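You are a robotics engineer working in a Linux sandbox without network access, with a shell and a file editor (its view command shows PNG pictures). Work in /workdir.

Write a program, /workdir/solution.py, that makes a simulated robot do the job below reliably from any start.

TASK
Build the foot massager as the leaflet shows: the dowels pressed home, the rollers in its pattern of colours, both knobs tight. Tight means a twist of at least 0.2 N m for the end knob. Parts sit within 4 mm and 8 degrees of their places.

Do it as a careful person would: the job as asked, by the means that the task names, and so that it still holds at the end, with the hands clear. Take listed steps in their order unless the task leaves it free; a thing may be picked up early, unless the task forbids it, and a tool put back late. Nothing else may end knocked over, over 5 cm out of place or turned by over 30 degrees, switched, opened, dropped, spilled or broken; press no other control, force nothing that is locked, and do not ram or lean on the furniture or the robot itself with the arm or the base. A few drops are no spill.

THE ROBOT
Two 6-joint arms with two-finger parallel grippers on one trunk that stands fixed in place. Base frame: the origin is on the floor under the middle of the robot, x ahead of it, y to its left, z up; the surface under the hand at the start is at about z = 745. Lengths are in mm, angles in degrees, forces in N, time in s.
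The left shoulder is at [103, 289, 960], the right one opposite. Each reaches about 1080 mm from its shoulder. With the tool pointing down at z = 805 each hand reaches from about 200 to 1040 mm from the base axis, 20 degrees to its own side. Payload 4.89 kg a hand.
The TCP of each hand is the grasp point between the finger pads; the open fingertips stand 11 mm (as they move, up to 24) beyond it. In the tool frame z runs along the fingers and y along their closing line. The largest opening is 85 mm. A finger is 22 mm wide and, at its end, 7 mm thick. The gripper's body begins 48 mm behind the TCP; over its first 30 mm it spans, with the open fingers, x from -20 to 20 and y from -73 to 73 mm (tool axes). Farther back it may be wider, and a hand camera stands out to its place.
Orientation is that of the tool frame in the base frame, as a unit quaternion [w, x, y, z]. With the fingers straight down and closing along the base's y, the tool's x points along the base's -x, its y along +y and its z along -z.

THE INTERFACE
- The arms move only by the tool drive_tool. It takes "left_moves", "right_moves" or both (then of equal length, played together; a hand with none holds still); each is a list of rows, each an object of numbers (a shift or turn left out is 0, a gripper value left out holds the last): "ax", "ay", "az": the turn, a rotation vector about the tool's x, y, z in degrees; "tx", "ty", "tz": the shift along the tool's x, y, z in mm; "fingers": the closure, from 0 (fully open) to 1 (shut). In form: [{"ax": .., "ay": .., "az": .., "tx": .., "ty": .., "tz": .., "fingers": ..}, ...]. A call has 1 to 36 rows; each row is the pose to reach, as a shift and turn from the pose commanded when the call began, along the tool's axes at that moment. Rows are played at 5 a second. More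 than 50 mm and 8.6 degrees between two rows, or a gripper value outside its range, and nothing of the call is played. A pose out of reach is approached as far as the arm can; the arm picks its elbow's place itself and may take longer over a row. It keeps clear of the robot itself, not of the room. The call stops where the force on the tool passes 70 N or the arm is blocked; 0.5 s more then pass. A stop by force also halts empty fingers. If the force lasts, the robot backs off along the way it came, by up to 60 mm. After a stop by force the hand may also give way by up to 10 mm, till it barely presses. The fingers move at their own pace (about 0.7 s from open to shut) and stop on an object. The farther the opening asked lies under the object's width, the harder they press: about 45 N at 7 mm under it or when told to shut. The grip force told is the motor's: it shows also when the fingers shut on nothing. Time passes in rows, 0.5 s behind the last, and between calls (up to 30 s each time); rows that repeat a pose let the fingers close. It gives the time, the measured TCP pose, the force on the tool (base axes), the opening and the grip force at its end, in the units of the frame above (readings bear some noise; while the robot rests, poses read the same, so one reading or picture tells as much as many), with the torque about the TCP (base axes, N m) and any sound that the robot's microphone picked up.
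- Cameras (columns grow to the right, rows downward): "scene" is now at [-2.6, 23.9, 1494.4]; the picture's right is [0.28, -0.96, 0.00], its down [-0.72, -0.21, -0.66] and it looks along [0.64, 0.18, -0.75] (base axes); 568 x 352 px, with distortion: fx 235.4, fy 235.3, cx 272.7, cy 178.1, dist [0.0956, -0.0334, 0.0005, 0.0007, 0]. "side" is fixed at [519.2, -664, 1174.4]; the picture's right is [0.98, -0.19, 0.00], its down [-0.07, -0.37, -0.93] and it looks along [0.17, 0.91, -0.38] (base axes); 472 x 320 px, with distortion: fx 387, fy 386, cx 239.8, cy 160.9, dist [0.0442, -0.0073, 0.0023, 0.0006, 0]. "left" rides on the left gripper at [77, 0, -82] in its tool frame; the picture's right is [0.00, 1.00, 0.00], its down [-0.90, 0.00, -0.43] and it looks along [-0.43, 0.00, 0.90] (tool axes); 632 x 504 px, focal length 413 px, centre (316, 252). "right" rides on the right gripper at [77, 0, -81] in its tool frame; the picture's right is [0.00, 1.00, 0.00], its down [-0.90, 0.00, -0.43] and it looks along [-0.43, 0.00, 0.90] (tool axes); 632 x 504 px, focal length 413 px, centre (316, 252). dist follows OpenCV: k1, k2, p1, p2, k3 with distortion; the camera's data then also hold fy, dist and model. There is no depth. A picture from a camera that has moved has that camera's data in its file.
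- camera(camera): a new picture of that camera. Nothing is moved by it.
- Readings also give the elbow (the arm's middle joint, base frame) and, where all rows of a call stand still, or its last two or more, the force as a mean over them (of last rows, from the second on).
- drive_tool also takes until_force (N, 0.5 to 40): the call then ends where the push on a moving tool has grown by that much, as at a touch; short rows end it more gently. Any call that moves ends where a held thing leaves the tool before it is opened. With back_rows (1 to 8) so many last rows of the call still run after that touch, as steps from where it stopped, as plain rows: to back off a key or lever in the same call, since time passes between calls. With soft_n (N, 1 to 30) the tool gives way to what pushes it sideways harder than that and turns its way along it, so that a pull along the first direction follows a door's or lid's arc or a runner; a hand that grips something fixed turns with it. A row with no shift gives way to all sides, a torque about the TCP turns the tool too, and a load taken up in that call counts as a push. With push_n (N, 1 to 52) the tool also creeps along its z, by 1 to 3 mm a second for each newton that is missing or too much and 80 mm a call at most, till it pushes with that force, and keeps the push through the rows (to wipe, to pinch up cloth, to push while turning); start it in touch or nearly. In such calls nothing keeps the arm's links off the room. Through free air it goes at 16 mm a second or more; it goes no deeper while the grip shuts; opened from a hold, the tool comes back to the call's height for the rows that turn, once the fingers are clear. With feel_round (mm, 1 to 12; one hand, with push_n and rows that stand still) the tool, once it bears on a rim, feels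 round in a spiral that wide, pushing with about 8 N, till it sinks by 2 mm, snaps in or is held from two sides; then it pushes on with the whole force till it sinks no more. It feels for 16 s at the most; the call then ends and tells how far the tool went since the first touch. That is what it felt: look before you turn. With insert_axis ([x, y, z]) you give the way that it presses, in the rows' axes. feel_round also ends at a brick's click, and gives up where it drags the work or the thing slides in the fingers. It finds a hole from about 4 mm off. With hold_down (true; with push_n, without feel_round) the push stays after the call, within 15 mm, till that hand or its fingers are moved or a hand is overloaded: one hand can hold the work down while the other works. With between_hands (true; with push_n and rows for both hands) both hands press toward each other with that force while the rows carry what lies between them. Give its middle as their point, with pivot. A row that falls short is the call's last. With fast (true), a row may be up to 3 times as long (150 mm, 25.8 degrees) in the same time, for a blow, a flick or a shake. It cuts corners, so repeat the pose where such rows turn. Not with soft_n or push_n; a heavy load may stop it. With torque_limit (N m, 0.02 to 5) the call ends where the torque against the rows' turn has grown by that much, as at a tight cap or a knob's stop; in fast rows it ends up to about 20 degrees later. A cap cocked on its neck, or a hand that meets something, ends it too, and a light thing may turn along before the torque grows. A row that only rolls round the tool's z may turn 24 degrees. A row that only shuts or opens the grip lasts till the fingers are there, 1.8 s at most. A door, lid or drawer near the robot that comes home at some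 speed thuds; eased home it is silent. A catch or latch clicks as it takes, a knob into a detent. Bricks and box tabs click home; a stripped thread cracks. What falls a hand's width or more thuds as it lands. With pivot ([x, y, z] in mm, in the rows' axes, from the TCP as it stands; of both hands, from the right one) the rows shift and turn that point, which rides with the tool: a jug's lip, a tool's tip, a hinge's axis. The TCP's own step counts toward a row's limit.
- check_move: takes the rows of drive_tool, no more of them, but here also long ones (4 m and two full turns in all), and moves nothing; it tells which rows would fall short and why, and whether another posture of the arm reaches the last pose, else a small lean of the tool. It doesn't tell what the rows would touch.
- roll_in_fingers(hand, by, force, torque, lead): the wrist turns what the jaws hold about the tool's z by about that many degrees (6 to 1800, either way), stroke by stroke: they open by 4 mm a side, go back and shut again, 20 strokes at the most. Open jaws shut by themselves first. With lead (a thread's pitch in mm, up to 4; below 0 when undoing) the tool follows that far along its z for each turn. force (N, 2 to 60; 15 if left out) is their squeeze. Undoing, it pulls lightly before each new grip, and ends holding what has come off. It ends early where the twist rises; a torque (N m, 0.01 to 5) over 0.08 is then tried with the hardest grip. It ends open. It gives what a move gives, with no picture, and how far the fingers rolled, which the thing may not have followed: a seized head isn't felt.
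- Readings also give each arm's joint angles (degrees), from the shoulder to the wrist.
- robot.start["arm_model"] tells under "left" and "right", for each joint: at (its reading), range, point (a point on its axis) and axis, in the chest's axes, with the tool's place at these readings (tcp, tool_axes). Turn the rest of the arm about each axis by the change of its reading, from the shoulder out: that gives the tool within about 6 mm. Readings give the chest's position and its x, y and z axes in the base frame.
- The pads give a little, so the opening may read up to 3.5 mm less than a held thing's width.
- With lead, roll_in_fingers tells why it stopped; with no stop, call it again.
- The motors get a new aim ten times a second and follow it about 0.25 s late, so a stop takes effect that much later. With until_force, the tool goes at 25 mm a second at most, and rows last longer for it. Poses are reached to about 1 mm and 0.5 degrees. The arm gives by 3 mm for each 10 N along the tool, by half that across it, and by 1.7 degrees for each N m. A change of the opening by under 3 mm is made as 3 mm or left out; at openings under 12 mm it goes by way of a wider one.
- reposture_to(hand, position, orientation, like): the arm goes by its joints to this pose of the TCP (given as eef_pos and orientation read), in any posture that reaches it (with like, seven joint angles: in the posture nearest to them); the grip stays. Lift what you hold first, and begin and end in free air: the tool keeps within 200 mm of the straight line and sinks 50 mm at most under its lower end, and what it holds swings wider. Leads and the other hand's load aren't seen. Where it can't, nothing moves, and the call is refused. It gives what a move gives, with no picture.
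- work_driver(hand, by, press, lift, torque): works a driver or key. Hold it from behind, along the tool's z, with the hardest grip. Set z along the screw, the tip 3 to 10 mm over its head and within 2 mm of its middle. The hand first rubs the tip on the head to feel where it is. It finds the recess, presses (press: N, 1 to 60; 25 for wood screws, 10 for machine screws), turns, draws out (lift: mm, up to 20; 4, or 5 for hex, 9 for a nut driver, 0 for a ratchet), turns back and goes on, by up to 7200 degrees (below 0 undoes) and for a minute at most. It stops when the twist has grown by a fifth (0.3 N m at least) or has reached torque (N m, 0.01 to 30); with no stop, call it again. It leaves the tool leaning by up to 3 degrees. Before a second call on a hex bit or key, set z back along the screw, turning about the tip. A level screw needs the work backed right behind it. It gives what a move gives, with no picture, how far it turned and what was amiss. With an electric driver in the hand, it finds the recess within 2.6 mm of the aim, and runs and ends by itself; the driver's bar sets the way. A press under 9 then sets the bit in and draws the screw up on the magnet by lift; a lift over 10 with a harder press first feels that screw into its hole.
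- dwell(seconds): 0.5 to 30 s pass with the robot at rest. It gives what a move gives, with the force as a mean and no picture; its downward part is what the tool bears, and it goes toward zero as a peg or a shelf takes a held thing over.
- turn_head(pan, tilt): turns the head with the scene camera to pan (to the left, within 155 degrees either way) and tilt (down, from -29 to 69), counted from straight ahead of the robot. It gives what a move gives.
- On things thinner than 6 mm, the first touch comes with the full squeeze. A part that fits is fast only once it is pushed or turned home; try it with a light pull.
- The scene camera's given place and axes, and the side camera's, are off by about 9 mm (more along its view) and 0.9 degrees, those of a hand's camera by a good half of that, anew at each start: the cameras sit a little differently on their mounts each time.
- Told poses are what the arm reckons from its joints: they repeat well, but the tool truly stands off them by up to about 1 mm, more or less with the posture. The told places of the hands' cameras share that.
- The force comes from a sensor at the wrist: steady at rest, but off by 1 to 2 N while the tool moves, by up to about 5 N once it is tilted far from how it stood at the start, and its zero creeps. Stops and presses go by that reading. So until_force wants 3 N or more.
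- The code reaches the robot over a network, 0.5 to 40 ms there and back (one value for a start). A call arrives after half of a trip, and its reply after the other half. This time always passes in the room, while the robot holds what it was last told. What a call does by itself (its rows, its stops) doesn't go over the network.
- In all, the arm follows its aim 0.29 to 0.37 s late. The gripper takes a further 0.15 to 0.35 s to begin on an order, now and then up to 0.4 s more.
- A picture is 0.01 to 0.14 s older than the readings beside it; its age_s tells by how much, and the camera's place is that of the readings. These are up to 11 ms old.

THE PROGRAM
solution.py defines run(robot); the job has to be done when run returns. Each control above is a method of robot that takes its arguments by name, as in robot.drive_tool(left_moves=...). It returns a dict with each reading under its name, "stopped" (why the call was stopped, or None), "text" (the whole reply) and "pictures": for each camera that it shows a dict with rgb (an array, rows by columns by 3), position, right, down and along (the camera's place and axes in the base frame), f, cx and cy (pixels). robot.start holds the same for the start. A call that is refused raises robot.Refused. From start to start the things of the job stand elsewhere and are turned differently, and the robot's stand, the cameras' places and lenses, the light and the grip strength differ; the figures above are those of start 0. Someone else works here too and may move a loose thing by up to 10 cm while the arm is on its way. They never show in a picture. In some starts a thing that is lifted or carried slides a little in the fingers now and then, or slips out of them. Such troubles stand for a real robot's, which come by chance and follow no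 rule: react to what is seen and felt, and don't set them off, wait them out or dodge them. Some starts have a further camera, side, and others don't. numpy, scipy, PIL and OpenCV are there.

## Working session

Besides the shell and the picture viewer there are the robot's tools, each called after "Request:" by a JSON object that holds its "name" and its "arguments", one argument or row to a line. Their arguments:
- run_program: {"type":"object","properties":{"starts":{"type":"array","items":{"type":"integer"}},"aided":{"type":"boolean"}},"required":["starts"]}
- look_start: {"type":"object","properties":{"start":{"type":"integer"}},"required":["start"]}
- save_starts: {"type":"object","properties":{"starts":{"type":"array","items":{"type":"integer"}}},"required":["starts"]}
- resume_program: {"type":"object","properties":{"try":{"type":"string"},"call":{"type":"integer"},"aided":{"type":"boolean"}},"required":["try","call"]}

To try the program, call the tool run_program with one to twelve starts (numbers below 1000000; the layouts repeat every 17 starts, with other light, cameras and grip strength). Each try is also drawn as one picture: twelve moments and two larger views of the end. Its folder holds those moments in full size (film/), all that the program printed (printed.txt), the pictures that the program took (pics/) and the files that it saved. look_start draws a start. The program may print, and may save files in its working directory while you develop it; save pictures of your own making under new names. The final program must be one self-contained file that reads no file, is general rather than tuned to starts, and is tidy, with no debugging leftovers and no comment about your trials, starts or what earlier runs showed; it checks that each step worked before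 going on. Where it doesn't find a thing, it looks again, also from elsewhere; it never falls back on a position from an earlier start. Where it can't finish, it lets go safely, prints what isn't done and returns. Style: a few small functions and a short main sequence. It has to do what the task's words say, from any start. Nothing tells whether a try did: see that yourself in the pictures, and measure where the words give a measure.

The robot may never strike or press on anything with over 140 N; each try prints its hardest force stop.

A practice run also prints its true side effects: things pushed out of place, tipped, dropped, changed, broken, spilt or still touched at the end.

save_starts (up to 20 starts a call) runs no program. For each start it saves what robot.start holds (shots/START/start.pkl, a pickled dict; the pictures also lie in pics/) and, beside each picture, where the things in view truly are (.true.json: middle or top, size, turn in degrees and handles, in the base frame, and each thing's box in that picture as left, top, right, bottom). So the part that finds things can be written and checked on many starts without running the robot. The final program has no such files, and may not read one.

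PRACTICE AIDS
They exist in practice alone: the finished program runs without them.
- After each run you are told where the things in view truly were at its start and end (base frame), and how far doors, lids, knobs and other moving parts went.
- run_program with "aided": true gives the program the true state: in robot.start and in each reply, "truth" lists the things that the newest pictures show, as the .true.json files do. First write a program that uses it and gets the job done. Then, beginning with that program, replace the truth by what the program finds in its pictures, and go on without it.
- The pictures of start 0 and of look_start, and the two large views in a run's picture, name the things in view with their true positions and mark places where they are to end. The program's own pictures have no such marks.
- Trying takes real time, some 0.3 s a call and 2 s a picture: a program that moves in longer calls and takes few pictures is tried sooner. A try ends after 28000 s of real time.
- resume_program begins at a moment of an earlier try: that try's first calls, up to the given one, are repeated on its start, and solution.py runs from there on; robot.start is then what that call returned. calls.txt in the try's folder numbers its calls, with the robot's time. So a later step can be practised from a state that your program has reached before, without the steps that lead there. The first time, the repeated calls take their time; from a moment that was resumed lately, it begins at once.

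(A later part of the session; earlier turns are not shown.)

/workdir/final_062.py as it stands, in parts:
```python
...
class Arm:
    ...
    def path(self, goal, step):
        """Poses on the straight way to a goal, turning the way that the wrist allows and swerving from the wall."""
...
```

```bash
cd /workdir; sed -n 560,790p solution.py
```

```text
    """How a hand camera truly sits on its tool, from the planks' edges and those of its own open fingers."""
    blend = np.percentile([picture.data['rgb'] for picture in pictures], 70, axis=0)
    steady = Picture(dict(pictures[0].data, rgb=blend), mount)
    guesses = box((-8, 0, 8), (-8, 0, 8), (-14, 0, 14))
    mount = remount(pictures, max((by_fingers(steady, mount @ pose(guess)) for guess in guesses), key=share_of)[0])
    chart = Survey(pictures, table, middle)
    planks = [plank for plank in chart.candidates('frame', [], .5) if plank.colour(chart.showing(plank)) == 'wood'][:2]
    sights = [(picture, n) for picture in pictures for n, plank in enumerate(planks)
              if picture.at(picture.shown, carry(plank.pose, plank.outlines[0][0])).mean() > .45]
    if len(sights) < 2:
        raise Setback('a hand camera saw too little to be calibrated')
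    in_tool = np.array([inverse(picture.tool) @ planks[n].pose for picture, n in sights])

    def placing(x):
        shifts = np.array([pose((dx, dy, x[6]), UP * yaw) for dx, dy, yaw in x[7:].reshape(-1, 3)])
        return inverse(mount @ pose(x[:3], x[3:6])) @ np.r_[[pose()], in_tool @ shifts[[n for _, n in sights]]]

    views = [open_fingers(steady, mount)] + [(picture, planks[n].outlines) for picture, n in sights]
    x, counts = fit(views, placing, [3, 3, 3, .8, .8, .8, 1] + [10, 10, 2] * len(planks), (16, 12, 6, 3, 2))
    agreed, tried = np.sum([count.sum(0) for count in counts], 0)
    if agreed < .75 * tried:
        raise Setback('a hand camera could not be calibrated')
    return remount(pictures, mount @ pose(x[:3], x[3:6]))


# ---------------------------------------------------------------- the arms

def tool_pose(place, yaw, tilt):
    """Fingers down, the camera behind them as seen along yaw; a tilt below 0 points them ahead."""
    return pose(place, UP * yaw) @ pose(turn=(0, 180 + tilt, 0))


def yaw_and_tilt(tool):
    yaw = azimuth(tool[:3, 1]) - 90
    return yaw, -math.degrees(math.asin(np.clip(tool[:3, 2] @ heading(yaw), -1, 1)))


def fingertip(gap):
    """How far the fingertips stand beyond the TCP."""
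    return np.interp(gap, (12, 40, 68, 85), (24, 22.5, 17, 11))


def grip_on(part, tilt):
    """The pose of an upright part in a tool that holds it with that tilt."""
    angle = math.radians(tilt)
    height = max(part.grip_height, 2.5 + part.pad * math.cos(angle) + 11 * abs(math.sin(angle)))
    return inverse(tool_pose((part.grip_along, 0, height), 0, tilt) @ pose(UP * (part.pad - fingertip(part.width))))


def viewpoint(point, yaw, tilt, height):
    """The tool pose at a height from which the camera sees a point well clear of the fingers."""
    tool = tool_pose(UP * height, yaw, tilt)
    camera, ray = carry(tool, (77, 0, -82)), tool[:3, :3] @ (-.233, 0, .972)
    return pose(point - camera - ray * (point[2] - camera[2]) / ray[2]) @ tool


def hand_spheres(gap):
    """The gripper, its camera and the wrist as spheres in the tool frame: x, y, z, radius."""
    tip, half = fingertip(gap), gap / 2
    finger = [(half + 4.5, tip - 5, 5), (half + 7, tip - 16, 7), (half + 7, tip - 28, 7),
              (half + 13, tip - 38, 10), (half + 21, tip - 49, 12)]
    return np.array([(x * (12 - radius / 2), side * y, z, radius) for y, z, radius in finger
                     for x in (-.65, .65) for side in (1, -1)]
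                    + [(0, y, -68, 21) for y in (-42, -21, 0, 21, 42)] + [(0, y, -88, 21) for y in (-50, 50)]
                    + [(-40, y, z, 18) for y in (-15, 15) for z in (-98, -112)] + [(55, 0, -110, 18), (81, 0, -100, 26)]
                    + [(0, 0, -108, 32), (0, 0, -135, 40), (0, 0, -180, 45), (0, 0, -242, 62)])


class Arm:
    """One arm with its hand camera and the part that it holds; grip is that part's pose in the tool, unless askew."""

    def __init__(self, robot, side, table):
        self.robot, self.side, self.sign, self.table = robot, side, 1 if side == 'left' else -1, table
        self.base = np.add(robot.start['arm_model'][side]['point'][0], robot.start['chest position'])
        self.held = self.grip = self.first_grip = self.tilt = None
        self.heard, self.askew = '', False
        self.read(robot.start)
        self.told_mount = inverse(self.tool) @ told_pose(robot.start['pictures'][side])
        self.mount, self.mount_error = self.told_mount, 8

    def read(self, reply):
        self.tool = pose(reply[self.side + '_eef_pos'])
        self.tool[:3, :3] = Rotation.from_quat(np.roll(reply[self.side + '_orientation'], -1)).as_matrix()
        self.gap = reply[self.side + '_finger_gap']
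        self.force, self.moment = np.array(reply[self.side + '_force']), np.array(reply[self.side + '_moment'])
        self.stopped = reply.get('stopped') or next((key for key in reply if 'leant on' in key), None)
        self.heard += str(reply.get('heard') or '')

    def posture(self, tools):
        """For tool poses: three points along the wrist's housing, how far the arm stretches, and the wrist's roll."""
        along, wrist = tools[..., :3, 2], tools[..., :3, 3] - 242 * tools[..., :3, 2] - self.base
        swing = np.arctan2(wrist[..., 1], wrist[..., 0]) + self.sign * np.arcsin(
            134 / np.maximum(np.hypot(wrist[..., 0], wrist[..., 1]), 134))
        across = np.stack([-np.sin(swing), np.cos(swing), 0 * swing], -1)
        link = np.cross(along, across)
        link /= np.linalg.norm(link, axis=-1, keepdims=True)
        housing = np.stack([wrist - 100 * link + self.sign * aside * across for aside in (134, 67, 0)], -2)
        roll = np.degrees(np.arctan2((link * tools[..., :3, 1]).sum(-1), -(link * tools[..., :3, 0]).sum(-1)))
        return self.base + housing, np.linalg.norm(housing[..., 0, :], axis=-1), roll

    def bulk(self, tools, spheres):
        """For tool poses: the centres and radii of the hand's and the wrist's spheres, and their room to the wall."""
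        hand = spheres[:, :3] @ tools[:, :3, :3].swapaxes(1, 2) + tools[:, None, :3, 3]
        centres, radii = np.concatenate([hand, self.posture(tools)[0]], 1), np.r_[spheres[:, 3], 70, 60, 68]
        return centres, radii, (-carry(inverse(self.table), centres)[..., 1] - radii).min(1)

    def within_reach(self, tool):
        """A pose, drawn toward the shoulder if the arm is too short for it."""
        while self.posture(tool)[1] > REACH + 2:
            tool = pose(-heading(azimuth(place_of(tool) - self.base))) @ tool
        return tool

    def path(self, goal, step):
        """Poses on the straight way to a goal, turning the way that the wrist allows and swerving from the wall."""
        start, end = place_of(self.tool), place_of(goal)
        (yaw, tilt), (end_yaw, end_tilt) = yaw_and_tilt(self.tool), yaw_and_tilt(goal)
        housing, _, roll = self.posture(np.array([self.tool, goal]))
        turn = roll[0] - roll[1] + wrap(azimuth(housing[1, 0] - self.base) - azimuth(housing[0, 0] - self.base))
        turn += wrap(end_yaw - yaw - turn)
        rows = math.ceil(max(np.linalg.norm(end - start) / step, math.hypot(turn, end_tilt - tilt) / 7.5, 1))
        poses = np.array([tool_pose(start + (end - start) * t, yaw + turn * t, tilt + (end_tilt - tilt) * t)
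                          for t in np.linspace(0, 1, 3 * rows + 1)])
        swerve = 0
        for _ in range(3):
            room = self.bulk(poses, self.spheres())[2]
            lacking = np.maximum(min(room[0], room[-1], 5) - room, 0)
            poses[:, :3, 3] -= np.outer(lacking, self.table[:3, 1])
            swerve += lacking.max()
        return [*map(self.within_reach, poses[3:-1:3] if swerve < 3 else poses[1:-1]), goal]

    def drive(self, rows, **options):
        self.read(self.robot.drive_tool(**{self.side + '_moves': rows}, **options))

    def move(self, goal, gap=None, step=40, **options):
        """Goes straight to a pose; high up, nearly will do. With until_force, it tells whether it touched something."""
        for leeway in 4, 4, 4, 40 if goal[2, 3] > TABLE + 300 else 4:
            poses = self.path(goal, step)
            rows = [dict(zip(('tx', 'ty', 'tz', 'ax', 'ay', 'az'), change_of(shift).tolist()))
                    for shift in inverse(self.tool) @ poses[:35]]
            if gap is not None:
                rows[0]['fingers'] = 1 - gap / 85
            self.drive(rows + rows[-1:], **options)
            self.check_hold()
            arrived = len(poses) == len(rows) and np.linalg.norm(place_of(self.tool) - place_of(goal)) < leeway
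            if 'until_force' in options and len(poses) == len(rows):
                return bool(self.stopped) or not arrived
            if arrived:
                return False
            if self.stopped:
                break
        raise Setback(f'the {self.side} arm did not get where it should: {self.stopped or "it fell short"}')

    def rise(self, height):
        if self.tool[2, 3] < height - 3:
            self.move(self.within_reach(raised(self.tool, height - self.tool[2, 3])))

    def safe_height(self):
        """The TCP height at which the hand and its load pass over everything on the table."""
        return HIGH if self.held and self.held.kind == 'dowel' else CLEAR

    def travel(self, goal, gap=None):
        """Goes up, across and down to a pose."""
        self.rise(self.safe_height())
        self.move(self.within_reach(raised(goal, max(0, self.safe_height() - goal[2, 3]))), gap)
        if goal[2, 3] < self.safe_height():
            self.move(self.within_reach(goal))

    def open(self, gap, lift=0):
        self.held, self.askew = None, False
        self.drive([{'fingers': 1 - gap / 85}, {'tz': -lift}])

    def shut(self):
        self.drive([{'fingers': 1.}] * 2)

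    def check_hold(self):
        """Notices a slip. High over the table, fingers that do not shut have caught the part askew."""
        if self.held and not self.askew and self.gap < self.held.width - 6:
            self.shut()
            self.askew = self.gap > 3 and self.tool[2, 3] > CLEAR - 20
            kind, self.held = self.held.kind, self.held if self.askew else None
            raise Setback(f'a {kind} part slipped {"in" if self.askew else "out of"} the fingers')

    def load(self):
        """The pose of the held part."""
        return self.tool @ self.grip

    def spheres(self):
        """The hand and what it holds, as spheres in the tool frame."""
        if not self.held:
            return hand_spheres(85)
        load = [[*point, self.held.width / 2] for point in carry(self.grip, self.held.spine())]
        return np.vstack([hand_spheres(self.gap), load])

    def bring(self, goal, **options):
        """Moves the held part to a pose."""
        return self.move(goal @ inverse(self.grip), **options)

    def line_up(self, goal):
        """Brings the held part to a pose, then corrects what the arm missed."""
        for _ in range(4):
            self.bring(goal)
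            if abs(carry(self.load() - goal, self.held.spine()))[:, :2].max() < .4:
                break

    def look(self):
        """A picture by the hand's camera, without the fingers and what they hold."""
        data = self.robot.camera(camera=self.side)['pictures'][self.side]
        tip, half, margin = fingertip(self.gap), self.gap / 2, self.mount_error
        fingers = [box((-11 - margin, 11 + margin), (side * (half - margin), side * (half + width + margin)),
                       (tip - back + margin, tip - 60))
                   for side in (1, -1) for width, back in ((8, 0), (14, 6), (34, 33), (45, 55))]
        picture = Picture(data, self.mount, self.tool).without(carry(self.tool, body) for body in fingers)
        if self.held:
            self.measure_grip(picture)
            return picture.without([carry(self.load(), self.held.body(2))])
        return picture

    def measure_grip(self, picture):
        """Finds how the held part sits in the fingers. Of a dowel, a picture tells only how it has swung."""
        middle = pose(UP * self.held.grip_height)
        views = [(picture, [(body - place_of(middle), cue) for body, cue in self.held.in_hand])]
        dowel = self.held.kind == 'dowel'
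        spread = (0, 1, 0, .3, 3, 0) if dowel else (3, 1, 3, .3, 3, .3)
        guesses = [(0, (8, 4, 3))] + [(slid, (20, 10, 5, 3)) for slid in ([0] if dowel else [0, 7, 14, 21])]
        found, share = max((locate(views, raised(self.load() @ middle, -slid), spread, reaches)
                            for slid, reaches in guesses), key=share_of)
        if share > .5:
            self.grip = inverse(self.tool) @ found @ inverse(middle)
        elif share < .35 and not dowel:
            self.askew = True
            raise Setback(f'a {self.held.kind} part no longer sat between the pads')
```

```bash
cd /workdir; awk '/STEP rail/{f=1} f' runs/054_start225/log.txt | cut -c1-130 | grep -v '  ! ' | head -64
```

```text
STEP rail [  0.   0. 138.] call 506 t 925.6
  frame 0.78 [-1.3  0.3 -2.8 -0.3] truth None
  pinch 11.9 [-0.5 -0.3  0.2]
  pinch 11.9 [ 1.1 -0.3  0.3]
  pinch 11.9 [ 0.  -0.8  0.5]
  pinch 11.9 [-0.4 -0.6  0.1]
 cost 32.0
 pick rail 0 [920.64 195.92 745.  ] left [-90.  -0.]
  seen 0.99 [-0.06  0.28  0.  ]
  gap 54.1 [-0.7  0.2 -0.6  0.1  0.4 -0.2]
  grip rail 0.87 [ 0.2  0.1  0.1  0.1 -0.3  0. ]
  grip rail 0.9 [ 0.1  0.1  0.1  0.1 -0.3  0. ]
  grip rail 0.79 [ 0.1  0.   0.1  0.1 -0.2 -0. ]
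  frame 0.69 [ 1.  -0.7  2.1  0.3] truth None
 put [-90.  -0.] at [780.62 115.93 882.96]
  try True [ 0.3 -0.1 -0.1  0.1 -0.3 -0.1] z 137.9 [-1.4 -0.5  0.6]
  try False [ 0.3 -0.1 -0.1  0.1 -0.3 -0.1] z 137.9 [-1.6 -0.7  3.6]
  frame 0.98 [-0.8  0.1 -0.5 -0.1] truth None
  on 0.98 [-0.   -0.01 -0.04]
STEP knob [ 81.   0. 154.] call 562 t 1030.7
 cost 22.0
 pick knob 0 [758.84 354.34 745.  ] left [-0. -0.]
  seen 0.92 [-0.64 -0.74  0.  ]
  gap 28.7 [-0.   0.7 -0.5  0.2 -0.1  0.2]
  grip knob 1.0 [-0.9  0.1  2.1 -0.   0.5 -0. ]
  frame 1.0 [-0.1  0.2 -0.1  0.1] truth None
 put [ 0. -0.] at [780.06 196.07 898.38]
  try True [-0.4  0.5 10.2  0.1 -0.  -0.1] z 163.6 [-1.4  0.1  1.3]
  turn 167 [780.3 196.6 934.5] 160 [-3.  -1.2  2.9] [0.16 0.15 0.01] 28.7 False
  frame 0.94 [ 0.3 -1.2 -0.5  0.6] truth None
  on 0.89 [-0.05  0.37  8.93]
  turn -168 [781.  196.5 937.4] -160 [-0.3 -0.6 -0.1] [ 0.1  -0.03 -0.03] 39.9 False
  turn 320 [781.  196.7 930.6] 160 [1.1 1.5 9.7] [-0.02  0.15 -0.02] 28.7 False
  turn -320 [780.3 196.4 930.3] -160 [-0.7 -1.  -0.1] [ 0.18 -0.11 -0.02] 39.9 False
  turn 320 [780.8 196.5 929.4] 160 [-2.5  1.6 10.4] [-0.15  0.03  0.01] 28.7 False
  turn -320 [780.8 196.  929.4] -160 [-0.6 -0.1  0.2] [ 0.06 -0.09 -0.01] 40.9 False
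  turn 320 [781.1 196.4 928.5] 160 [-0.7  0.5 10.1] [0.16 0.12 0.01] 28.7 False
  turn -320 [780.6 196.3 929. ] -160 [ 0.  -0.7  0.3] [ 0.12  0.   -0.04] 40.3 False
  turn 320 [780.6 196.3 926.9] 160 [-2.3  0.   9.9] [0.29 0.02 0.  ] 28.4 False
  turn -320 [780.6 196.3 927.1] -160 [-0.6 -1.4  0.2] [ 0.22 -0.08 -0.01] 39.9 False
  turn 320 [781.1 196.4 926.2] 160 [-1.8  0.7 10.5] [-0.01 -0.08 -0.01] 28.7 False
  turn -320 [780.4 196.2 925.7] -160 [-0.3 -0.8 -0.3] [ 0.14 -0.03 -0.03] 40.9 False
  turn 320 [780.5 195.9 924.7] 160 [-0.1 -1.7 10.1] [-0.06  0.2   0.01] 28.7 False
  turn -320 [780.5 196.2 925. ] -160 [-0.5 -0.9 -0.3] [ 0.18 -0.07 -0.03] 40.3 False
  turn 320 [780.5 196.  925.1] -83 [-0.8 -3.5  0.4] [ 0.18 -0.04 -0.22] 28.4 True
  turn 83 [781.1 196.3 930.9] 0 [ 0.1 -0.7  1. ] [ 0.13  0.03 -0.03] 40.3 False
  turn 28 [780.7 196.3 925.1] 5 [-1.  -0.7  1.3] [ 0.2   0.   -0.21] 28.7 True
  frame 0.8 [ 0.5 -9.5  1.   7.5] truth None
  on 0.99 [-0.22  0.47  1.77]
STEP knob [-81.   0. 154.] call 630 t 1212.2
 cost inf
 relay 0 28.0 0.0 17.985029228753127 22.891996718498582
 pick knob 0 [955.16  -6.4  745.  ] right [ 30. -35.]
  seen 0.89 [-0.86 -0.02  0.  ]
  gap 28.7 [-0.4 -0.1 -0.6  0.1 -0.1 -0.1]
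  down knob [704.5 -65.7 745.3   0.2  -0.2  14.9] [ 0.   1.4 -0.3]
 pick knob 0 [704.52 -65.71 745.  ] left [-30.  -0.]
  seen 0.91 [ 0.43 -0.54  0.  ]
  gap 28.7 [ 0.4  0.4  0.  -0.1 -0.   0.1]
  grip knob 1.0 [-1.6  0.   2.5  0.   0.5 -0. ]
  frame 0.84 [ 0.5 -0.2 -0.6  0. ] truth None
 put [-22.  -0.] at [802.86  36.32 898.22]
  try True [-0.4 -0.1 11.   0.4  0.1 -0.4] z 164.2 [-0.8 -0.4  0.1]
  turn 156 [803.4  35.8 934. ] 160 [-0.6 -0.1  3.7] [-0.03  0.01  0.  ] 28.7 False
```

Request:
{"name": "run_program", "arguments": {
  "starts": [329,330,331,332,333,334]
}}

```text
start 329: the program ran to its end; ended at 1179 s after 642 calls; force stops 0; side effects: none; picture: runs/063_start329/film.png
truly, at the start (base frame, mm): massager frame middle [797.0, 170.0, 827.0], turned -79.0 degrees; ribbed roller middle [666.0, 396.0, 765.0], turned 161.0 degrees; ribbed roller middle [891.0, 96.0, 765.0], turned -89.0 degrees; ribbed roller middle [609.0, -89.0, 765.0], turned -21.0 degrees; brown studded roller middle [857.0, 486.0, 760.0], turned -128.0 degrees; red studded roller middle [707.0, 294.0, 760.0], turned 111.0 degrees; brown studded roller middle [727.0, -157.0, 760.0], turned -173.0 degrees; red studded roller middle [753.0, -6.0, 760.0], turned -161.0 degrees; red studded roller middle [729.0, 497.0, 760.0], turned 140.0 degrees; brown studded roller middle [928.0, -152.0, 760.0], turned -180.0 degrees; red studded roller middle [818.0, -110.0, 760.0], turned 34.0 degrees; brown studded roller middle [657.0, 99.0, 760.0], turned -158.0 degrees; ribbed roller middle [929.0, 378.0, 765.0], turned -95.0 degrees; ribbed roller middle [821.0, -32.0, 765.0], turned -159.0 degrees; ribbed roller middle [648.0, -189.0, 765.0], turned 42.0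 degrees; side rail middle [963.0, 181.0, 753.0], turned 90.0 degrees
truly, at the end (base frame, mm): massager frame middle [800.0, 171.0, 827.0], turned -80.0 degrees; ribbed roller middle [786.0, 250.0, 781.0], turned 89.0 degrees; ribbed roller middle [814.0, 91.0, 861.0], turned -178.0 degrees; ribbed roller middle [814.0, 91.0, 781.0], turned -27.0 degrees; brown studded roller middle [796.0, 197.0, 836.0], turned 129.0 degrees; red studded roller middle [805.0, 144.0, 776.0], turned 102.0 degrees; brown studded roller middle [805.0, 144.0, 806.0], turned -168.0 degrees; red studded roller middle [795.0, 197.0, 806.0], turned -177.0 degrees; red studded roller middle [805.0, 144.0, 836.0], turned 26.0 degrees; brown studded roller middle [805.0, 144.0, 866.0], turned -123.0 degrees; red studded roller middle [796.0, 197.0, 866.0], turned 28.0 degrees; brown studded roller middle [795.0, 197.0, 776.0], turned -165.0 degrees; ribbed roller middle [786.0, 250.0, 821.0], turned -160.0 degrees; ribbed roller middle [786.0, 250.0, 861.0], turned 175.0 degrees; ribbed roller middle [815.0, 91.0, 821.0], turned 27.0 degrees; side rail middle [800.0, 171.0, 891.0], turned 100.0 degrees
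Setback: the fingers missed a red part

start 330: the program ran to its end; ended at 1335 s after 717 calls; force stops 0; side effects: none; picture: runs/063_start330/film.png
truly, at the start (base frame, mm): massager frame middle [766.0, 89.0, 827.0], turned -98.0 degrees; ribbed roller middle [894.0, 254.0, 765.0], turned 168.0 degrees; ribbed roller middle [953.0, 339.0, 765.0], turned -158.0 degrees; ribbed roller middle [989.0, -200.0, 765.0], turned 30.0 degrees; brown studded roller middle [810.0, 273.0, 760.0], turned -42.0 degrees; red studded roller middle [831.0, 389.0, 760.0], turned -146.0 degrees; brown studded roller middle [662.0, -173.0, 760.0], turned 27.0 degrees; red studded roller middle [730.0, -132.0, 760.0], turned 170.0 degrees; red studded roller middle [724.0, 484.0, 760.0], turned 159.0 degrees; brown studded roller middle [758.0, -268.0, 760.0], turned 150.0 degrees; red studded roller middle [675.0, 29.0, 760.0], turned -150.0 degrees; brown studded roller middle [670.0, 249.0, 760.0], turned -10.0 degrees; ribbed roller middle [732.0, 337.0, 765.0], turned -131.0 degrees; ribbed roller middle [847.0, -73.0, 765.0], turned -163.0 degrees; ribbed roller middle [662.0, 178.0, 765.0], turned -22.0 degrees; side rail middle [886.0, 97.0, 753.0], turned 82.0 degrees
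truly, at the end (base frame, mm): massager frame middle [761.0, 83.0, 827.0], turned -94.0 degrees; ribbed roller middle [894.0, 254.0, 765.0], turned 168.0 degrees; ribbed roller middle [953.0, 339.0, 765.0], turned -158.0 degrees; ribbed roller middle [989.0, -200.0, 765.0], turned 30.0 degrees; brown studded roller middle [764.0, 109.0, 777.0], turned -95.0 degrees; red studded roller middle [760.0, 56.0, 836.0], turned 129.0 degrees; brown studded roller middle [765.0, 106.0, 837.0], turned 8.0 degrees; red studded roller middle [765.0, 107.0, 807.0], turned -121.0 degrees; red studded roller middle [766.0, 104.0, 867.0], turned 43.0 degrees; brown studded roller middle [760.0, 56.0, 866.0], turned -155.0 degrees; red studded roller middle [759.0, 57.0, 776.0], turned 179.0 degrees; brown studded roller middle [760.0, 56.0, 806.0], turned -99.0 degrees; ribbed roller middle [732.0, 337.0, 765.0], turned -131.0 degrees; ribbed roller middle [847.0, -73.0, 765.0], turned -163.0 degrees; ribbed roller middle [752.0, 145.0, 781.0], turned 150.0 degrees; side rail middle [886.0, 97.0, 753.0], turned 82.0 degrees
Setback: a ribbed part slipped out of the fingers
Setback: a ribbed part was no longer in its place
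Setback: the fingers missed a ribbed part
Setback: no ribbed part could be reached
Setback: the fingers missed a ribbed part
Setback: the fingers missed a ribbed part
Setback: the fingers met something on the way to a ribbed part
Setback: the fingers met something on the way to a ribbed part
Setback: the fingers missed a ribbed part
Setback: the fingers missed a ribbed part
Not done: ribbed, ribbed, ribbed, ribbed, ribbed, ribbed, rail, knob, knob

start 331: the program ran to its end; ended at 1203 s after 666 calls; force stops 0; side effects: none; picture: runs/063_start331/film.png
truly, at the start (base frame, mm): massager frame middle [730.0, 115.0, 827.0], turned -90.0 degrees; ribbed roller middle [653.0, 351.0, 765.0], turned 33.0 degrees; ribbed roller middle [658.0, 103.0, 765.0], turned 97.0 degrees; ribbed roller middle [726.0, -158.0, 765.0], turned 13.0 degrees; brown studded roller middle [569.0, 121.0, 760.0], turned 28.0 degrees; red studded roller middle [723.0, 363.0, 760.0], turned 152.0 degrees; brown studded roller middle [809.0, -258.0, 760.0], turned 99.0 degrees; red studded roller middle [649.0, -208.0, 760.0], turned -14.0 degrees; red studded roller middle [880.0, 60.0, 760.0], turned -84.0 degrees; brown studded roller middle [778.0, -72.0, 760.0], turned -59.0 degrees; red studded roller middle [656.0, 18.0, 760.0], turned -111.0 degrees; brown studded roller middle [616.0, 219.0, 760.0], turned -110.0 degrees; ribbed roller middle [687.0, 277.0, 765.0], turned 40.0 degrees; ribbed roller middle [624.0, -63.0, 765.0], turned 48.0 degrees; ribbed roller middle [583.0, 47.0, 765.0], turned 103.0 degrees; side rail middle [853.0, 277.0, 753.0], turned -106.0 degrees
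truly, at the end (base frame, mm): massager frame middle [733.0, 115.0, 827.0], turned -92.0 degrees; ribbed roller middle [731.0, 35.0, 821.0], turned -25.0 degrees; ribbed roller middle [736.0, 196.0, 861.0], turned 49.0 degrees; ribbed roller middle [731.0, 35.0, 861.0], turned 52.0 degrees; brown studded roller middle [734.0, 142.0, 776.0], turned 11.0 degrees; red studded roller middle [734.0, 142.0, 806.0], turned 110.0 degrees; brown studded roller middle [733.0, 88.0, 866.0], turned 114.0 degrees; red studded roller middle [734.0, 143.0, 866.0], turned -13.0 degrees; red studded roller middle [733.0, 88.0, 836.0], turned -131.0 degrees; brown studded roller middle [734.0, 143.0, 836.0], turned -87.0 degrees; red studded roller middle [733.0, 88.0, 776.0], turned -149.0 degrees; brown studded roller middle [733.0, 89.0, 806.0], turned -112.0 degrees; ribbed roller middle [731.0, 34.0, 781.0], turned -4.0 degrees; ribbed roller middle [736.0, 196.0, 821.0], turned 8.0 degrees; ribbed roller middle [736.0, 196.0, 781.0], turned 84.0 degrees; side rail middle [734.0, 115.0, 891.0], turned 89.0 degrees
Setback: the fingers met something on the way to a red part

start 332: the program ran to its end; ended at 1213 s after 648 calls; force stops 0; side effects: none; picture: runs/063_start332/film.png
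truly, at the start (base frame, mm): massager frame middle [619.0, 179.0, 827.0], turned -92.0 degrees; ribbed roller middle [663.0, 476.0, 765.0], turned -124.0 degrees; ribbed roller middle [575.0, 495.0, 765.0], turned 174.0 degrees; ribbed roller middle [621.0, -167.0, 765.0], turned 1.0 degrees; brown studded roller middle [533.0, 387.0, 760.0], turned 101.0 degrees; red studded roller middle [463.0, 182.0, 760.0], turned -150.0 degrees; brown studded roller middle [643.0, -16.0, 760.0], turned -114.0 degrees; red studded roller middle [518.0, -131.0, 760.0], turned 14.0 degrees; red studded roller middle [727.0, 412.0, 760.0], turned -11.0 degrees; brown studded roller middle [670.0, -95.0, 760.0], turned 110.0 degrees; red studded roller middle [493.0, -23.0, 760.0], turned 88.0 degrees; brown studded roller middle [628.0, 355.0, 760.0], turned 32.0 degrees; ribbed roller middle [537.0, 141.0, 765.0], turned 113.0 degrees; ribbed roller middle [730.0, -224.0, 765.0], turned 136.0 degrees; ribbed roller middle [513.0, 55.0, 765.0], turned 57.0 degrees; side rail middle [775.0, 207.0, 753.0], turned 74.0 degrees
truly, at the end (base frame, mm): massager frame middle [624.0, 179.0, 827.0], turned -91.0 degrees; ribbed roller middle [625.0, 260.0, 861.0], turned 101.0 degrees; ribbed roller middle [623.0, 98.0, 861.0], turned 30.0 degrees; ribbed roller middle [625.0, 260.0, 821.0], turned -29.0 degrees; brown studded roller middle [624.0, 152.0, 866.0], turned 22.0 degrees; red studded roller middle [623.0, 152.0, 776.0], turned -151.0 degrees; brown studded roller middle [625.0, 206.0, 776.0], turned -93.0 degrees; red studded roller middle [624.0, 152.0, 836.0], turned -8.0 degrees; red studded roller middle [625.0, 206.0, 866.0], turned -120.0 degrees; brown studded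 roller middle [624.0, 152.0, 806.0], turned 142.0 degrees; red studded roller middle [625.0, 206.0, 806.0], turned 85.0 degrees; brown studded roller middle [625.0, 206.0, 836.0], turned -16.0 degrees; ribbed roller middle [623.0, 98.0, 781.0], turned -20.0 degrees; ribbed roller middle [623.0, 98.0, 821.0], turned -167.0 degrees; ribbed roller middle [625.0, 260.0, 781.0], turned 20.0 degrees; side rail middle [624.0, 179.0, 891.0], turned -91.0 degrees
Setback: a rail part slipped out of the fingers

start 333: the program ran to its end; ended at 1326 s after 707 calls; force stops 1, the hardest at 70 N; side effects: none; picture: runs/063_start333/film.png
truly, at the start (base frame, mm): massager frame middle [730.0, 115.0, 827.0], turned -90.0 degrees; ribbed roller middle [632.0, 81.0, 765.0], turned -121.0 degrees; ribbed roller middle [621.0, 430.0, 765.0], turned -157.0 degrees; ribbed roller middle [800.0, 34.0, 765.0], turned -104.0 degrees; brown studded roller middle [768.0, 333.0, 760.0], turned -19.0 degrees; red studded roller middle [801.0, 251.0, 760.0], turned -25.0 degrees; brown studded roller middle [647.0, -1.0, 760.0], turned -51.0 degrees; red studded roller middle [749.0, -72.0, 760.0], turned 27.0 degrees; red studded roller middle [799.0, 109.0, 760.0], turned -49.0 degrees; brown studded roller middle [602.0, -88.0, 760.0], turned 40.0 degrees; red studded roller middle [715.0, -245.0, 760.0], turned -151.0 degrees; brown studded roller middle [906.0, 336.0, 760.0], turned -45.0 degrees; ribbed roller middle [595.0, 290.0, 765.0], turned 75.0 degrees; ribbed roller middle [725.0, -143.0, 765.0], turned -12.0 degrees; ribbed roller middle [1011.0, -182.0, 765.0], turned -95.0 degrees; side rail middle [901.0, 90.0, 753.0], turned -107.0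 degrees
truly, at the end (base frame, mm): massager frame middle [732.0, 117.0, 827.0], turned -91.0 degrees; ribbed roller middle [733.0, 198.0, 781.0], turned -164.0 degrees; ribbed roller middle [733.0, 197.0, 861.0], turned 98.0 degrees; ribbed roller middle [733.0, 198.0, 821.0], turned 60.0 degrees; brown studded roller middle [732.0, 90.0, 806.0], turned -51.0 degrees; red studded roller middle [732.0, 90.0, 776.0], turned -64.0 degrees; brown studded roller middle [732.0, 144.0, 776.0], turned -98.0 degrees; red studded roller middle [732.0, 90.0, 836.0], turned 17.0 degrees; red studded roller middle [732.0, 144.0, 806.0], turned 121.0 degrees; brown studded roller middle [732.0, 144.0, 836.0], turned 30.0 degrees; red studded roller middle [732.0, 144.0, 866.0], turned -117.0 degrees; brown studded roller middle [732.0, 90.0, 866.0], turned -106.0 degrees; ribbed roller middle [731.0, 36.0, 781.0], turned 15.0 degrees; ribbed roller middle [731.0, 36.0, 821.0], turned 37.0 degrees; ribbed roller middle [730.0, 35.0, 861.0], turned -48.0 degrees; side rail middle [731.0, 117.0, 891.0], turned 89.0 degrees
Setback: a brown part slipped out of the fingers
Setback: a knob part no longer sat between the pads

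start 334: the program ran to its end; ended at 1115 s after 607 calls; force stops 0; side effects: none; picture: runs/063_start334/film.png
truly, at the start (base frame, mm): massager frame middle [691.0, 225.0, 827.0], turned -92.0 degrees; ribbed roller middle [546.0, 188.0, 765.0], turned -88.0 degrees; ribbed roller middle [649.0, 440.0, 765.0], turned 124.0 degrees; ribbed roller middle [653.0, 31.0, 765.0], turned 178.0 degrees; brown studded roller middle [801.0, 555.0, 760.0], turned -51.0 degrees; red studded roller middle [731.0, 567.0, 760.0], turned -105.0 degrees; brown studded roller middle [515.0, 29.0, 760.0], turned 106.0 degrees; red studded roller middle [937.0, -83.0, 760.0], turned 62.0 degrees; red studded roller middle [618.0, 340.0, 760.0], turned 121.0 degrees; brown studded roller middle [757.0, 39.0, 760.0], turned -9.0 degrees; red studded roller middle [590.0, 35.0, 760.0], turned 14.0 degrees; brown studded roller middle [856.0, 112.0, 760.0], turned 72.0 degrees; ribbed roller middle [765.0, 216.0, 765.0], turned 136.0 degrees; ribbed roller middle [555.0, 123.0, 765.0], turned 98.0 degrees; ribbed roller middle [577.0, -85.0, 765.0], turned 91.0 degrees; side rail middle [841.0, 301.0, 753.0], turned -90.0 degrees
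truly, at the end (base frame, mm): massager frame middle [697.0, 227.0, 827.0], turned -92.0 degrees; ribbed roller middle [699.0, 308.0, 781.0], turned 7.0 degrees; ribbed roller middle [694.0, 146.0, 821.0], turned 44.0 degrees; ribbed roller middle [699.0, 308.0, 821.0], turned -99.0 degrees; brown studded roller middle [697.0, 201.0, 866.0], turned -169.0 degrees; red studded roller middle [697.0, 201.0, 836.0], turned 87.0 degrees; brown studded roller middle [697.0, 201.0, 806.0], turned 89.0 degrees; red studded roller middle [698.0, 254.0, 866.0], turned 108.0 degrees; red studded roller middle [697.0, 201.0, 776.0], turned 93.0 degrees; brown studded roller middle [697.0, 255.0, 776.0], turned -23.0 degrees; red studded roller middle [697.0, 254.0, 806.0], turned 2.0 degrees; brown studded roller middle [697.0, 254.0, 836.0], turned 40.0 degrees; ribbed roller middle [694.0, 146.0, 861.0], turned -59.0 degrees; ribbed roller middle [694.0, 147.0, 781.0], turned 39.0 degrees; ribbed roller middle [700.0, 308.0, 861.0], turned 180.0 degrees; side rail middle [697.0, 228.0, 891.0], turned 89.0 degrees
```

```bash
cd /workdir
python3 - <<'E'
import glob,json,os
fs=sorted(glob.glob('runs/063_start330/pics/*.png'))
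print(len(fs)); print(' '.join(os.path.basename(f)[:-4].replace('_left','l').replace('_right','r').replace('_scene','s') for f in fs[60:]))
E
```

```text
224
374l 376l 380r 383r 385r 387r 389r 391r 393r 398l 401l 403l 405l 407l 409l 411l 413l 415l 418l 420l 422l 424l 426l 429r 431r 433r 435r 437r 439r 442r 447l 453l 455l 458l 460l 462l 464l 466l 468l 470l 472l 474l 477r 479r 481r 483r 485r 487r 490r 493l 495l 497l 499l 501l 503l 505l 507l 509l 511l 513l 516r 518r 521r 523r 525r 527r 529r 533l 540l 542l 544l 546l 548l 550l 552l 554l 556l 558l 560l 563r 565r 567r 569r 572r 574r 576r 580l 587l 589l 591l 593l 595l 597l 599l 601l 603l 605l 607l 610r 612r 614r 616r 618r 620r 623r 627l 632l 634l 636l 638l 640l 642l 644l 646l 648l 650l 652l 655r 657r 659r 662r 664r 666r 668r 672l 677l 679l 681l 683l 685l 687l 690l 692l 694l 696l 698l 701r 703r 705r 707r 709r 711r 713r 719l 722l 730l 732l 734l 736l 738l 740l 742l 744l 746l 748l 750l 753r 755r 757r 759r 761r 763r 766r 770l
```

View /workdir/runs/063_start330/film.png

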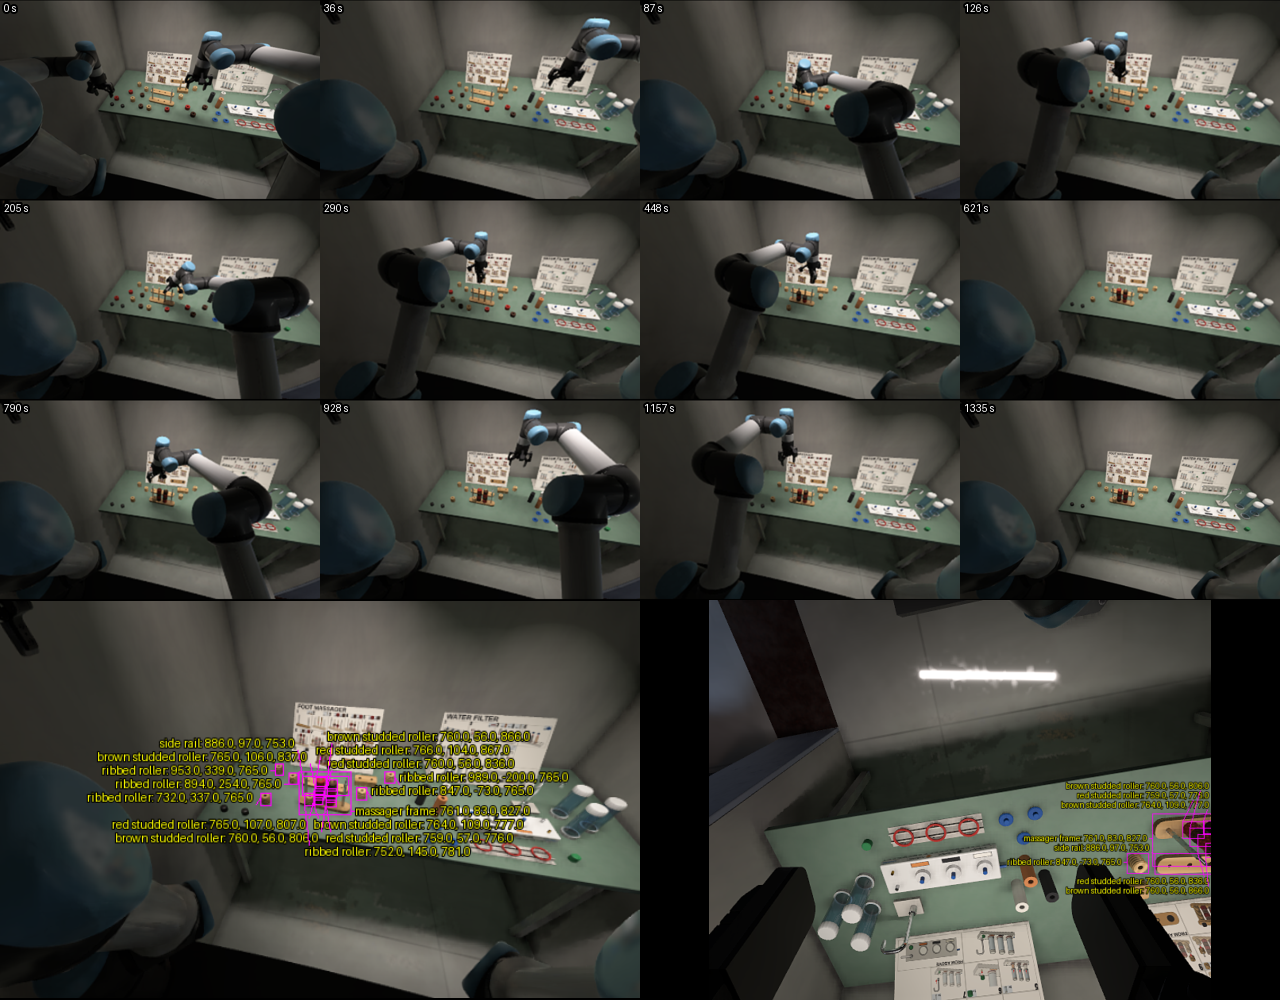

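```bash
cd /workdir; sed -n 330,560p solution.py
```

```text
    def contains(self, point):
        return self.distance_to(point) < 0 and point[2] < self.place[2] + self.height - 5

    def covered_by(self, posts):
        """What share of the part's ground is taken by posts that stand 10 mm apart."""
        return 100 * (self.distance_to(posts) < 0).sum() / (self.length * self.width)

    def colour(self, pictures):
        """The colour of the part's top. A sheen pales red; what sets it off from brown is its lack of yellow."""
        ring = carry(self.pose, circle(min(12, .3 * self.width), self.height))
        tones = np.median([[picture.at(layer, ring) for layer in (picture.warm, picture.cold, picture.light)]
                           for picture in pictures], axis=(2, 3))
        warm, cold, light = np.median(tones, 0)
        if np.percentile(tones[:, 0] + np.minimum(tones[:, 1], .1), 75) > .53:
            return 'red' if cold > -.2 else 'other'
        if light - 3 * cold > 1.07 and .2 < warm < .48 and cold < -.05:
            return 'wood'
        return 'other' if abs(cold) > .27 or light > .9 else 'brown' if warm > .29 else 'black'

    def wrong_way_up(self, pictures, where):
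        """A knob's outline is much the same either way up, but only its underside has a hole."""
        if self.kind != 'knob' or self.fallen == 1 or not pictures:
            return False
        circles = [carry(where, circle(radius, self.height)) for radius in (2, 9)]
        middle, ring = np.median([[picture.at(picture.light, points) for picture in pictures] for points in circles],
                                 axis=(2, 3))
        return np.median(middle - .6 * ring) * (1 if self.fallen else -1) > 0

    def confirmed(self, pictures, reaches=(8, 4, 2)):
        """Sets the pose right by the part's edges in pictures, if enough of them are there."""
        spread = (5, 5, 0, 0, 0, self.oblong * (15 if self.fallen else 3))
        found, self.share = locate([(picture, self.outlines) for picture in pictures], self.pose, spread, reaches)
        self.share *= not self.wrong_way_up(pictures, found)
        if self.share > .52:
            self.pose = found
        return bool(self.share > .52)

    def leaning(self, pictures):
        """The same part, fitted with its height and lean free. Its pose stays level; its outlines take the lean."""
        other, middle = copy(self), UP * self.height / 2
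        outlines = [(body - middle, ANY if self.place[2] > TABLE + 8 else cue) for body, cue in self.outlines]
        spread = 5, 5, 4, 12 * (not self.fallen), 12, 15 * self.oblong
        views = [(picture, outlines) for picture in pictures]
        found, other.share = locate(views, self.pose @ pose(middle), spread, (12, 8, 8, 4, 2))
        other.share *= not self.wrong_way_up(pictures, found @ pose(-middle))
        lowest = max(TABLE, carry(found, outlines[0][0])[:, 2].min() - self.height * (self.kind == 'rail'))
        other.pose = pose([*found[:2, 3], lowest], UP * yaw_of(found))
        other.leans = found[2, 2] < math.cos(math.radians(4))
        other.outlines = [(carry(inverse(other.pose) @ found, body), cue) for body, cue in outlines]
        return other


def ways_to_rest(kind, where):
    """How a round part may have come to rest at a place."""
    if kind == 'dowel':
        return [Part(kind, where @ pose(turn=UP * yaw), 1) for yaw in range(0, 180, 15)]
    lying = [Part(kind, where @ pose(turn=UP * yaw), 1) for yaw in range(0, fallen_kind(kind, 1).symmetry, 30)]
    return [Part(kind, where)] + lying + [Part(kind, where, 2)] * (kind == 'knob')


def grid(table, depths, alongs, z=0):
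    return carry(table, np.stack(np.meshgrid(depths, alongs, [z], indexing='ij'), -1)[:, :, 0])


def find_table(pictures, guess, turns, reach):
    """The pose of the table's front left corner near a guess, and what length of the front edge is seen.

    x runs to the back, y to the left, where the wall is.
    """
    depths, alongs = np.arange(-reach, reach, 5.), np.arange(-1200, reach + 100, 5.)
    layers = [(picture, np.dstack([picture.shown, picture.table, np.log(np.minimum(picture.light, 1))]))
              for picture in pictures]

    def top_views(level, depths):
        return np.moveaxis([picture.at(layer, grid(level, depths, alongs)) for picture, layer in layers], -1, 0)

    def front(turn):
        """The longest straight step from dark to table top at that turn: its length, the turn and its depth."""
        shown, green, light = top_views(guess @ pose(turn=UP * turn), depths)
        shown = (shown[:, 3:] > .99) & (shown[:, :-3] > .99)
        step = np.clip(2 * (light[:, 3:] - light[:, :-3]), -1, 1) * green[:, 3:] * shown
        lengths = 5 * (step.sum(0) / np.maximum(shown.sum(0), 1)).sum(1)
        return lengths.max(), turn, depths[lengths.argmax()] + 7.5

    length, turn, depth = max(map(front, turns))
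    level = guess @ pose(turn=UP * turn)
    shown, green, _ = top_views(level, depth + np.arange(15, 400, 5.))
    green = (shown * green).max(0).mean(0)
    drop = green[:-3] - green[3:] + np.convolve(green, np.r_[-np.ones(20), np.ones(20)] / 20, 'same')[2:-1]
    return level @ pose((depth, alongs[(drop * (alongs[:-3] > -reach)).argmax()] + 7.5, 0)), length


def wooden_things(picture, table):
    """How far along the table each spot lies that shows wood."""
    alongs = np.arange(-1800, 0, 5.)
    points = grid(table, np.arange(20, 420, 5.), alongs, 16)
    return alongs[np.nonzero((picture.at(picture.warm, points) > .3) & (picture.at(picture.cold, points) < -.1))[1]]


def outside(points, length, width):
    """How far points lie outside a disc or a rounded oblong."""
    radius = width / 2 if length == width else min(width / 2, 14)
    beyond = abs(points[..., :2]) - [length / 2 - radius, width / 2 - radius]
    return np.linalg.norm(np.maximum(beyond, 0), axis=-1) - radius


def footprint(length, width, yaw):
    """A map template that rewards something solid of that size with bare table around it."""
    steps = np.arange(-(size := int(length / 2 / CELL) + 6), size + 1) * CELL
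    gap = outside(grid(pose(turn=-UP * yaw), steps, steps), length, width)
    inside, around = (gap < -2) & (gap > -12), (gap > 3) & (gap < 10)
    return (inside / inside.sum() - around / around.sum()).astype('f4')


class Survey:
    """A top view of the table, made from several pictures."""

    def __init__(self, pictures, table, middle):
        self.pictures, self.yaw = pictures, yaw_of(table)
        self.points = grid(table, np.arange(0, 560, CELL), np.arange(middle - 620, min(middle + 620, 0), CELL))
        self.seen = np.any([picture.at(picture.shown, self.points) > .99 for picture in pictures], 0)

    def solid(self, height):
        """The cells where no picture shows bare table, neither at its level nor through that height."""
        bare = [picture.at(picture.table * picture.shown, self.points + UP * z) > .5
                for picture in self.pictures for z in (0, height)]
        return self.seen & ~np.any(bare, 0)

    def candidates(self, kind, known, least=.55, fallen=0):
        """Parts of a kind where its footprint fits the map, clear of known parts, the best fit first."""
        length, width, height = (fallen_kind(kind, fallen) if fallen else KINDS[kind])[:3]
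        solid, yaws = self.solid(height - 3).astype('f4'), range(0, 180, 3) if length > width else [0]
        scores = np.array([cv2.filter2D(solid, -1, footprint(length, width, yaw), borderType=cv2.BORDER_CONSTANT)
                           for yaw in yaws])
        for part in known:
            scores[:, part.distance_to(self.points) < width / 2 - 4] = 0
        while scores.max() > least:
            turn, row, column = np.unravel_index(scores.argmax(), scores.shape)
            part = Part(kind, pose(self.points[row, column], UP * (self.yaw + yaws[turn])), fallen)
            scores[:, part.distance_to(self.points) < width / 2 - 4] = 0
            if self.showing(part):
                yield part

    def showing(self, part):
        top = carry(part.pose, circle(10, part.height))
        return [picture for picture in self.pictures if picture.at(picture.shown, top).mean() > .7]

    def loose_parts(self, planks):
        """The stand with its dowels, the rollers and the knobs."""
        parts = []
        for stand in self.candidates('stand', planks):
            if stand.colour(self.showing(stand)) == 'wood' and stand.confirmed(self.showing(stand)):
                dowels = [Part('dowel', stand.pose @ pose((x, 0, 4))) for x in (-27, 27)]
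                parts = [stand] + [dowel for dowel in dowels if dowel.confirmed(self.showing(stand))]
                break
        for kinds in ('red', 'brown', 'ribbed'), ('knob',):
            for found in self.candidates(kinds[0], planks + parts):
                kind = {COLOURS[kind]: kind for kind in kinds}.get(found.colour(self.showing(found)))
                if kind and (part := self.as_it_lies(kind, found.pose)):
                    parts.append(part)
        return parts

    def as_it_lies(self, kind, where):
        """A round part at about a place, upright or fallen over, whichever fits the pictures best; or None."""
        upright, *fallen = ways_to_rest(kind, where)
        pictures = self.showing(upright)
        parts = [upright] * upright.confirmed(pictures)
        if upright.share < .8:
            parts += [part for part in fallen
                      if part.confirmed(pictures, (8, 4, 2, 2)) and part.share > upright.share + .08]
        parts = [part for part in parts if kind != 'knob' or part.share > .62]
        return max(parts, key=lambda part: part.share, default=None)

    def strays(self, kind, known, fixtures):
        """A keener search for a missing part, which may lie against or on something else. Gives one at the most."""
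        found = list(islice(self.candidates(kind, known, .3, int(kind == 'dowel')), 15))
        places = [part.pose for part in found if not part.oblong]
        places += [plank.pose @ pose(point + (0, y, plank.height)) for plank in known if kind != 'rail'
                   if plank.kind in ('frame', 'rail', 'stand') for point in plank.spine() for y in (-18, 0, 18)]
        guesses = [part for part in found if part.oblong]
        guesses += [part for place in places for part in ways_to_rest(kind, place)]
        parts = [guess.leaning(pictures) for guess in guesses
                 if (pictures := self.showing(guess)) and guess.colour(pictures) == COLOURS[kind]]
        parts = [part for part in parts
                 if part.covered_by(fixtures) < .45 and not any(other.contains(part.place) for other in known)]
        parts.sort(key=lambda part: -part.share)
        return [self.settled(part) for part in parts[:1] if part.share > .55]

    def settled(self, part):
        """A level part that seems to float a little is fitted again as resting on the table."""
        resting = Part(part.kind, raised(part.pose, TABLE - part.place[2]), part.fallen)
        floats = not part.leans and part.place[2] < TABLE + 8
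        return resting if floats and resting.confirmed(self.showing(resting)) else part

    def strangers(self, parts):
        """Whatever else stands on the table, as upright cylinders. Broad things are leaflets, which lean back."""
        solid = self.solid(13)
        broad = cv2.dilate(cv2.erode((solid | ~self.seen).astype('u1'), np.ones((30, 30))), np.ones((34, 34)))
        slope = np.minimum(8 + 1.8 * CELL * cv2.distanceTransform(broad, cv2.DIST_L2, 3), 280)
        tops = TABLE + np.where(cv2.dilate(broad, np.ones((9, 9))), slope, np.where(self.solid(45), 125, 40))
        solid &= np.all([part.distance_to(self.points) > 16 for part in parts], 0)
        solid = cv2.morphologyEx(solid.astype('u1'), cv2.MORPH_OPEN, np.ones((5, 5)))
        posts = np.dstack([self.points[..., :2], np.full(tops.shape, 5.), tops])
        return posts[::4, ::4][solid[::4, ::4] > 0]


def open_fingers(steady, mount):
    """A hand's picture as taken from a mount, with the outlines of the open finger pads."""
    knuckles = [box((-15, 15), (side * inner, side * 80), (front, -60))
                for side in (1, -1) for inner, front in ((38, -22), (54, 2))]
    tip = [(sign * (8 + 2.8 * math.cos(a)), 8 + 2.8 * math.sin(a)) for a in np.linspace(0, 1.57, 5) for sign in (1, -1)]
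    pads = [(np.array([[x, side * y, z] for x, z in tip + [(10.8, -26), (-10.8, -26)] for y in (42.75, 49.3)]), DARK)
            for side in (1, -1)]
    steady.pose = mount
    return steady.without(knuckles), pads


def by_fingers(steady, mount):
    """Shifts a camera's mount to where it sees the finger pads; also tells how many of their edge points agree."""
    shift, counts = fit([open_fingers(steady, mount)], lambda x: [inverse(mount @ pose(x))], (6, 6, 10), (30, 15, 6, 3))
    return mount @ pose(shift), counts[0][:, 0].min()


def remount(pictures, mount):
    for picture in pictures:
        picture.pose = picture.tool @ mount
    return mount


def calibrate(pictures, mount, table, middle):
    """How a hand camera truly sits on its tool, from the planks' edges and those of its own open fingers."""
```

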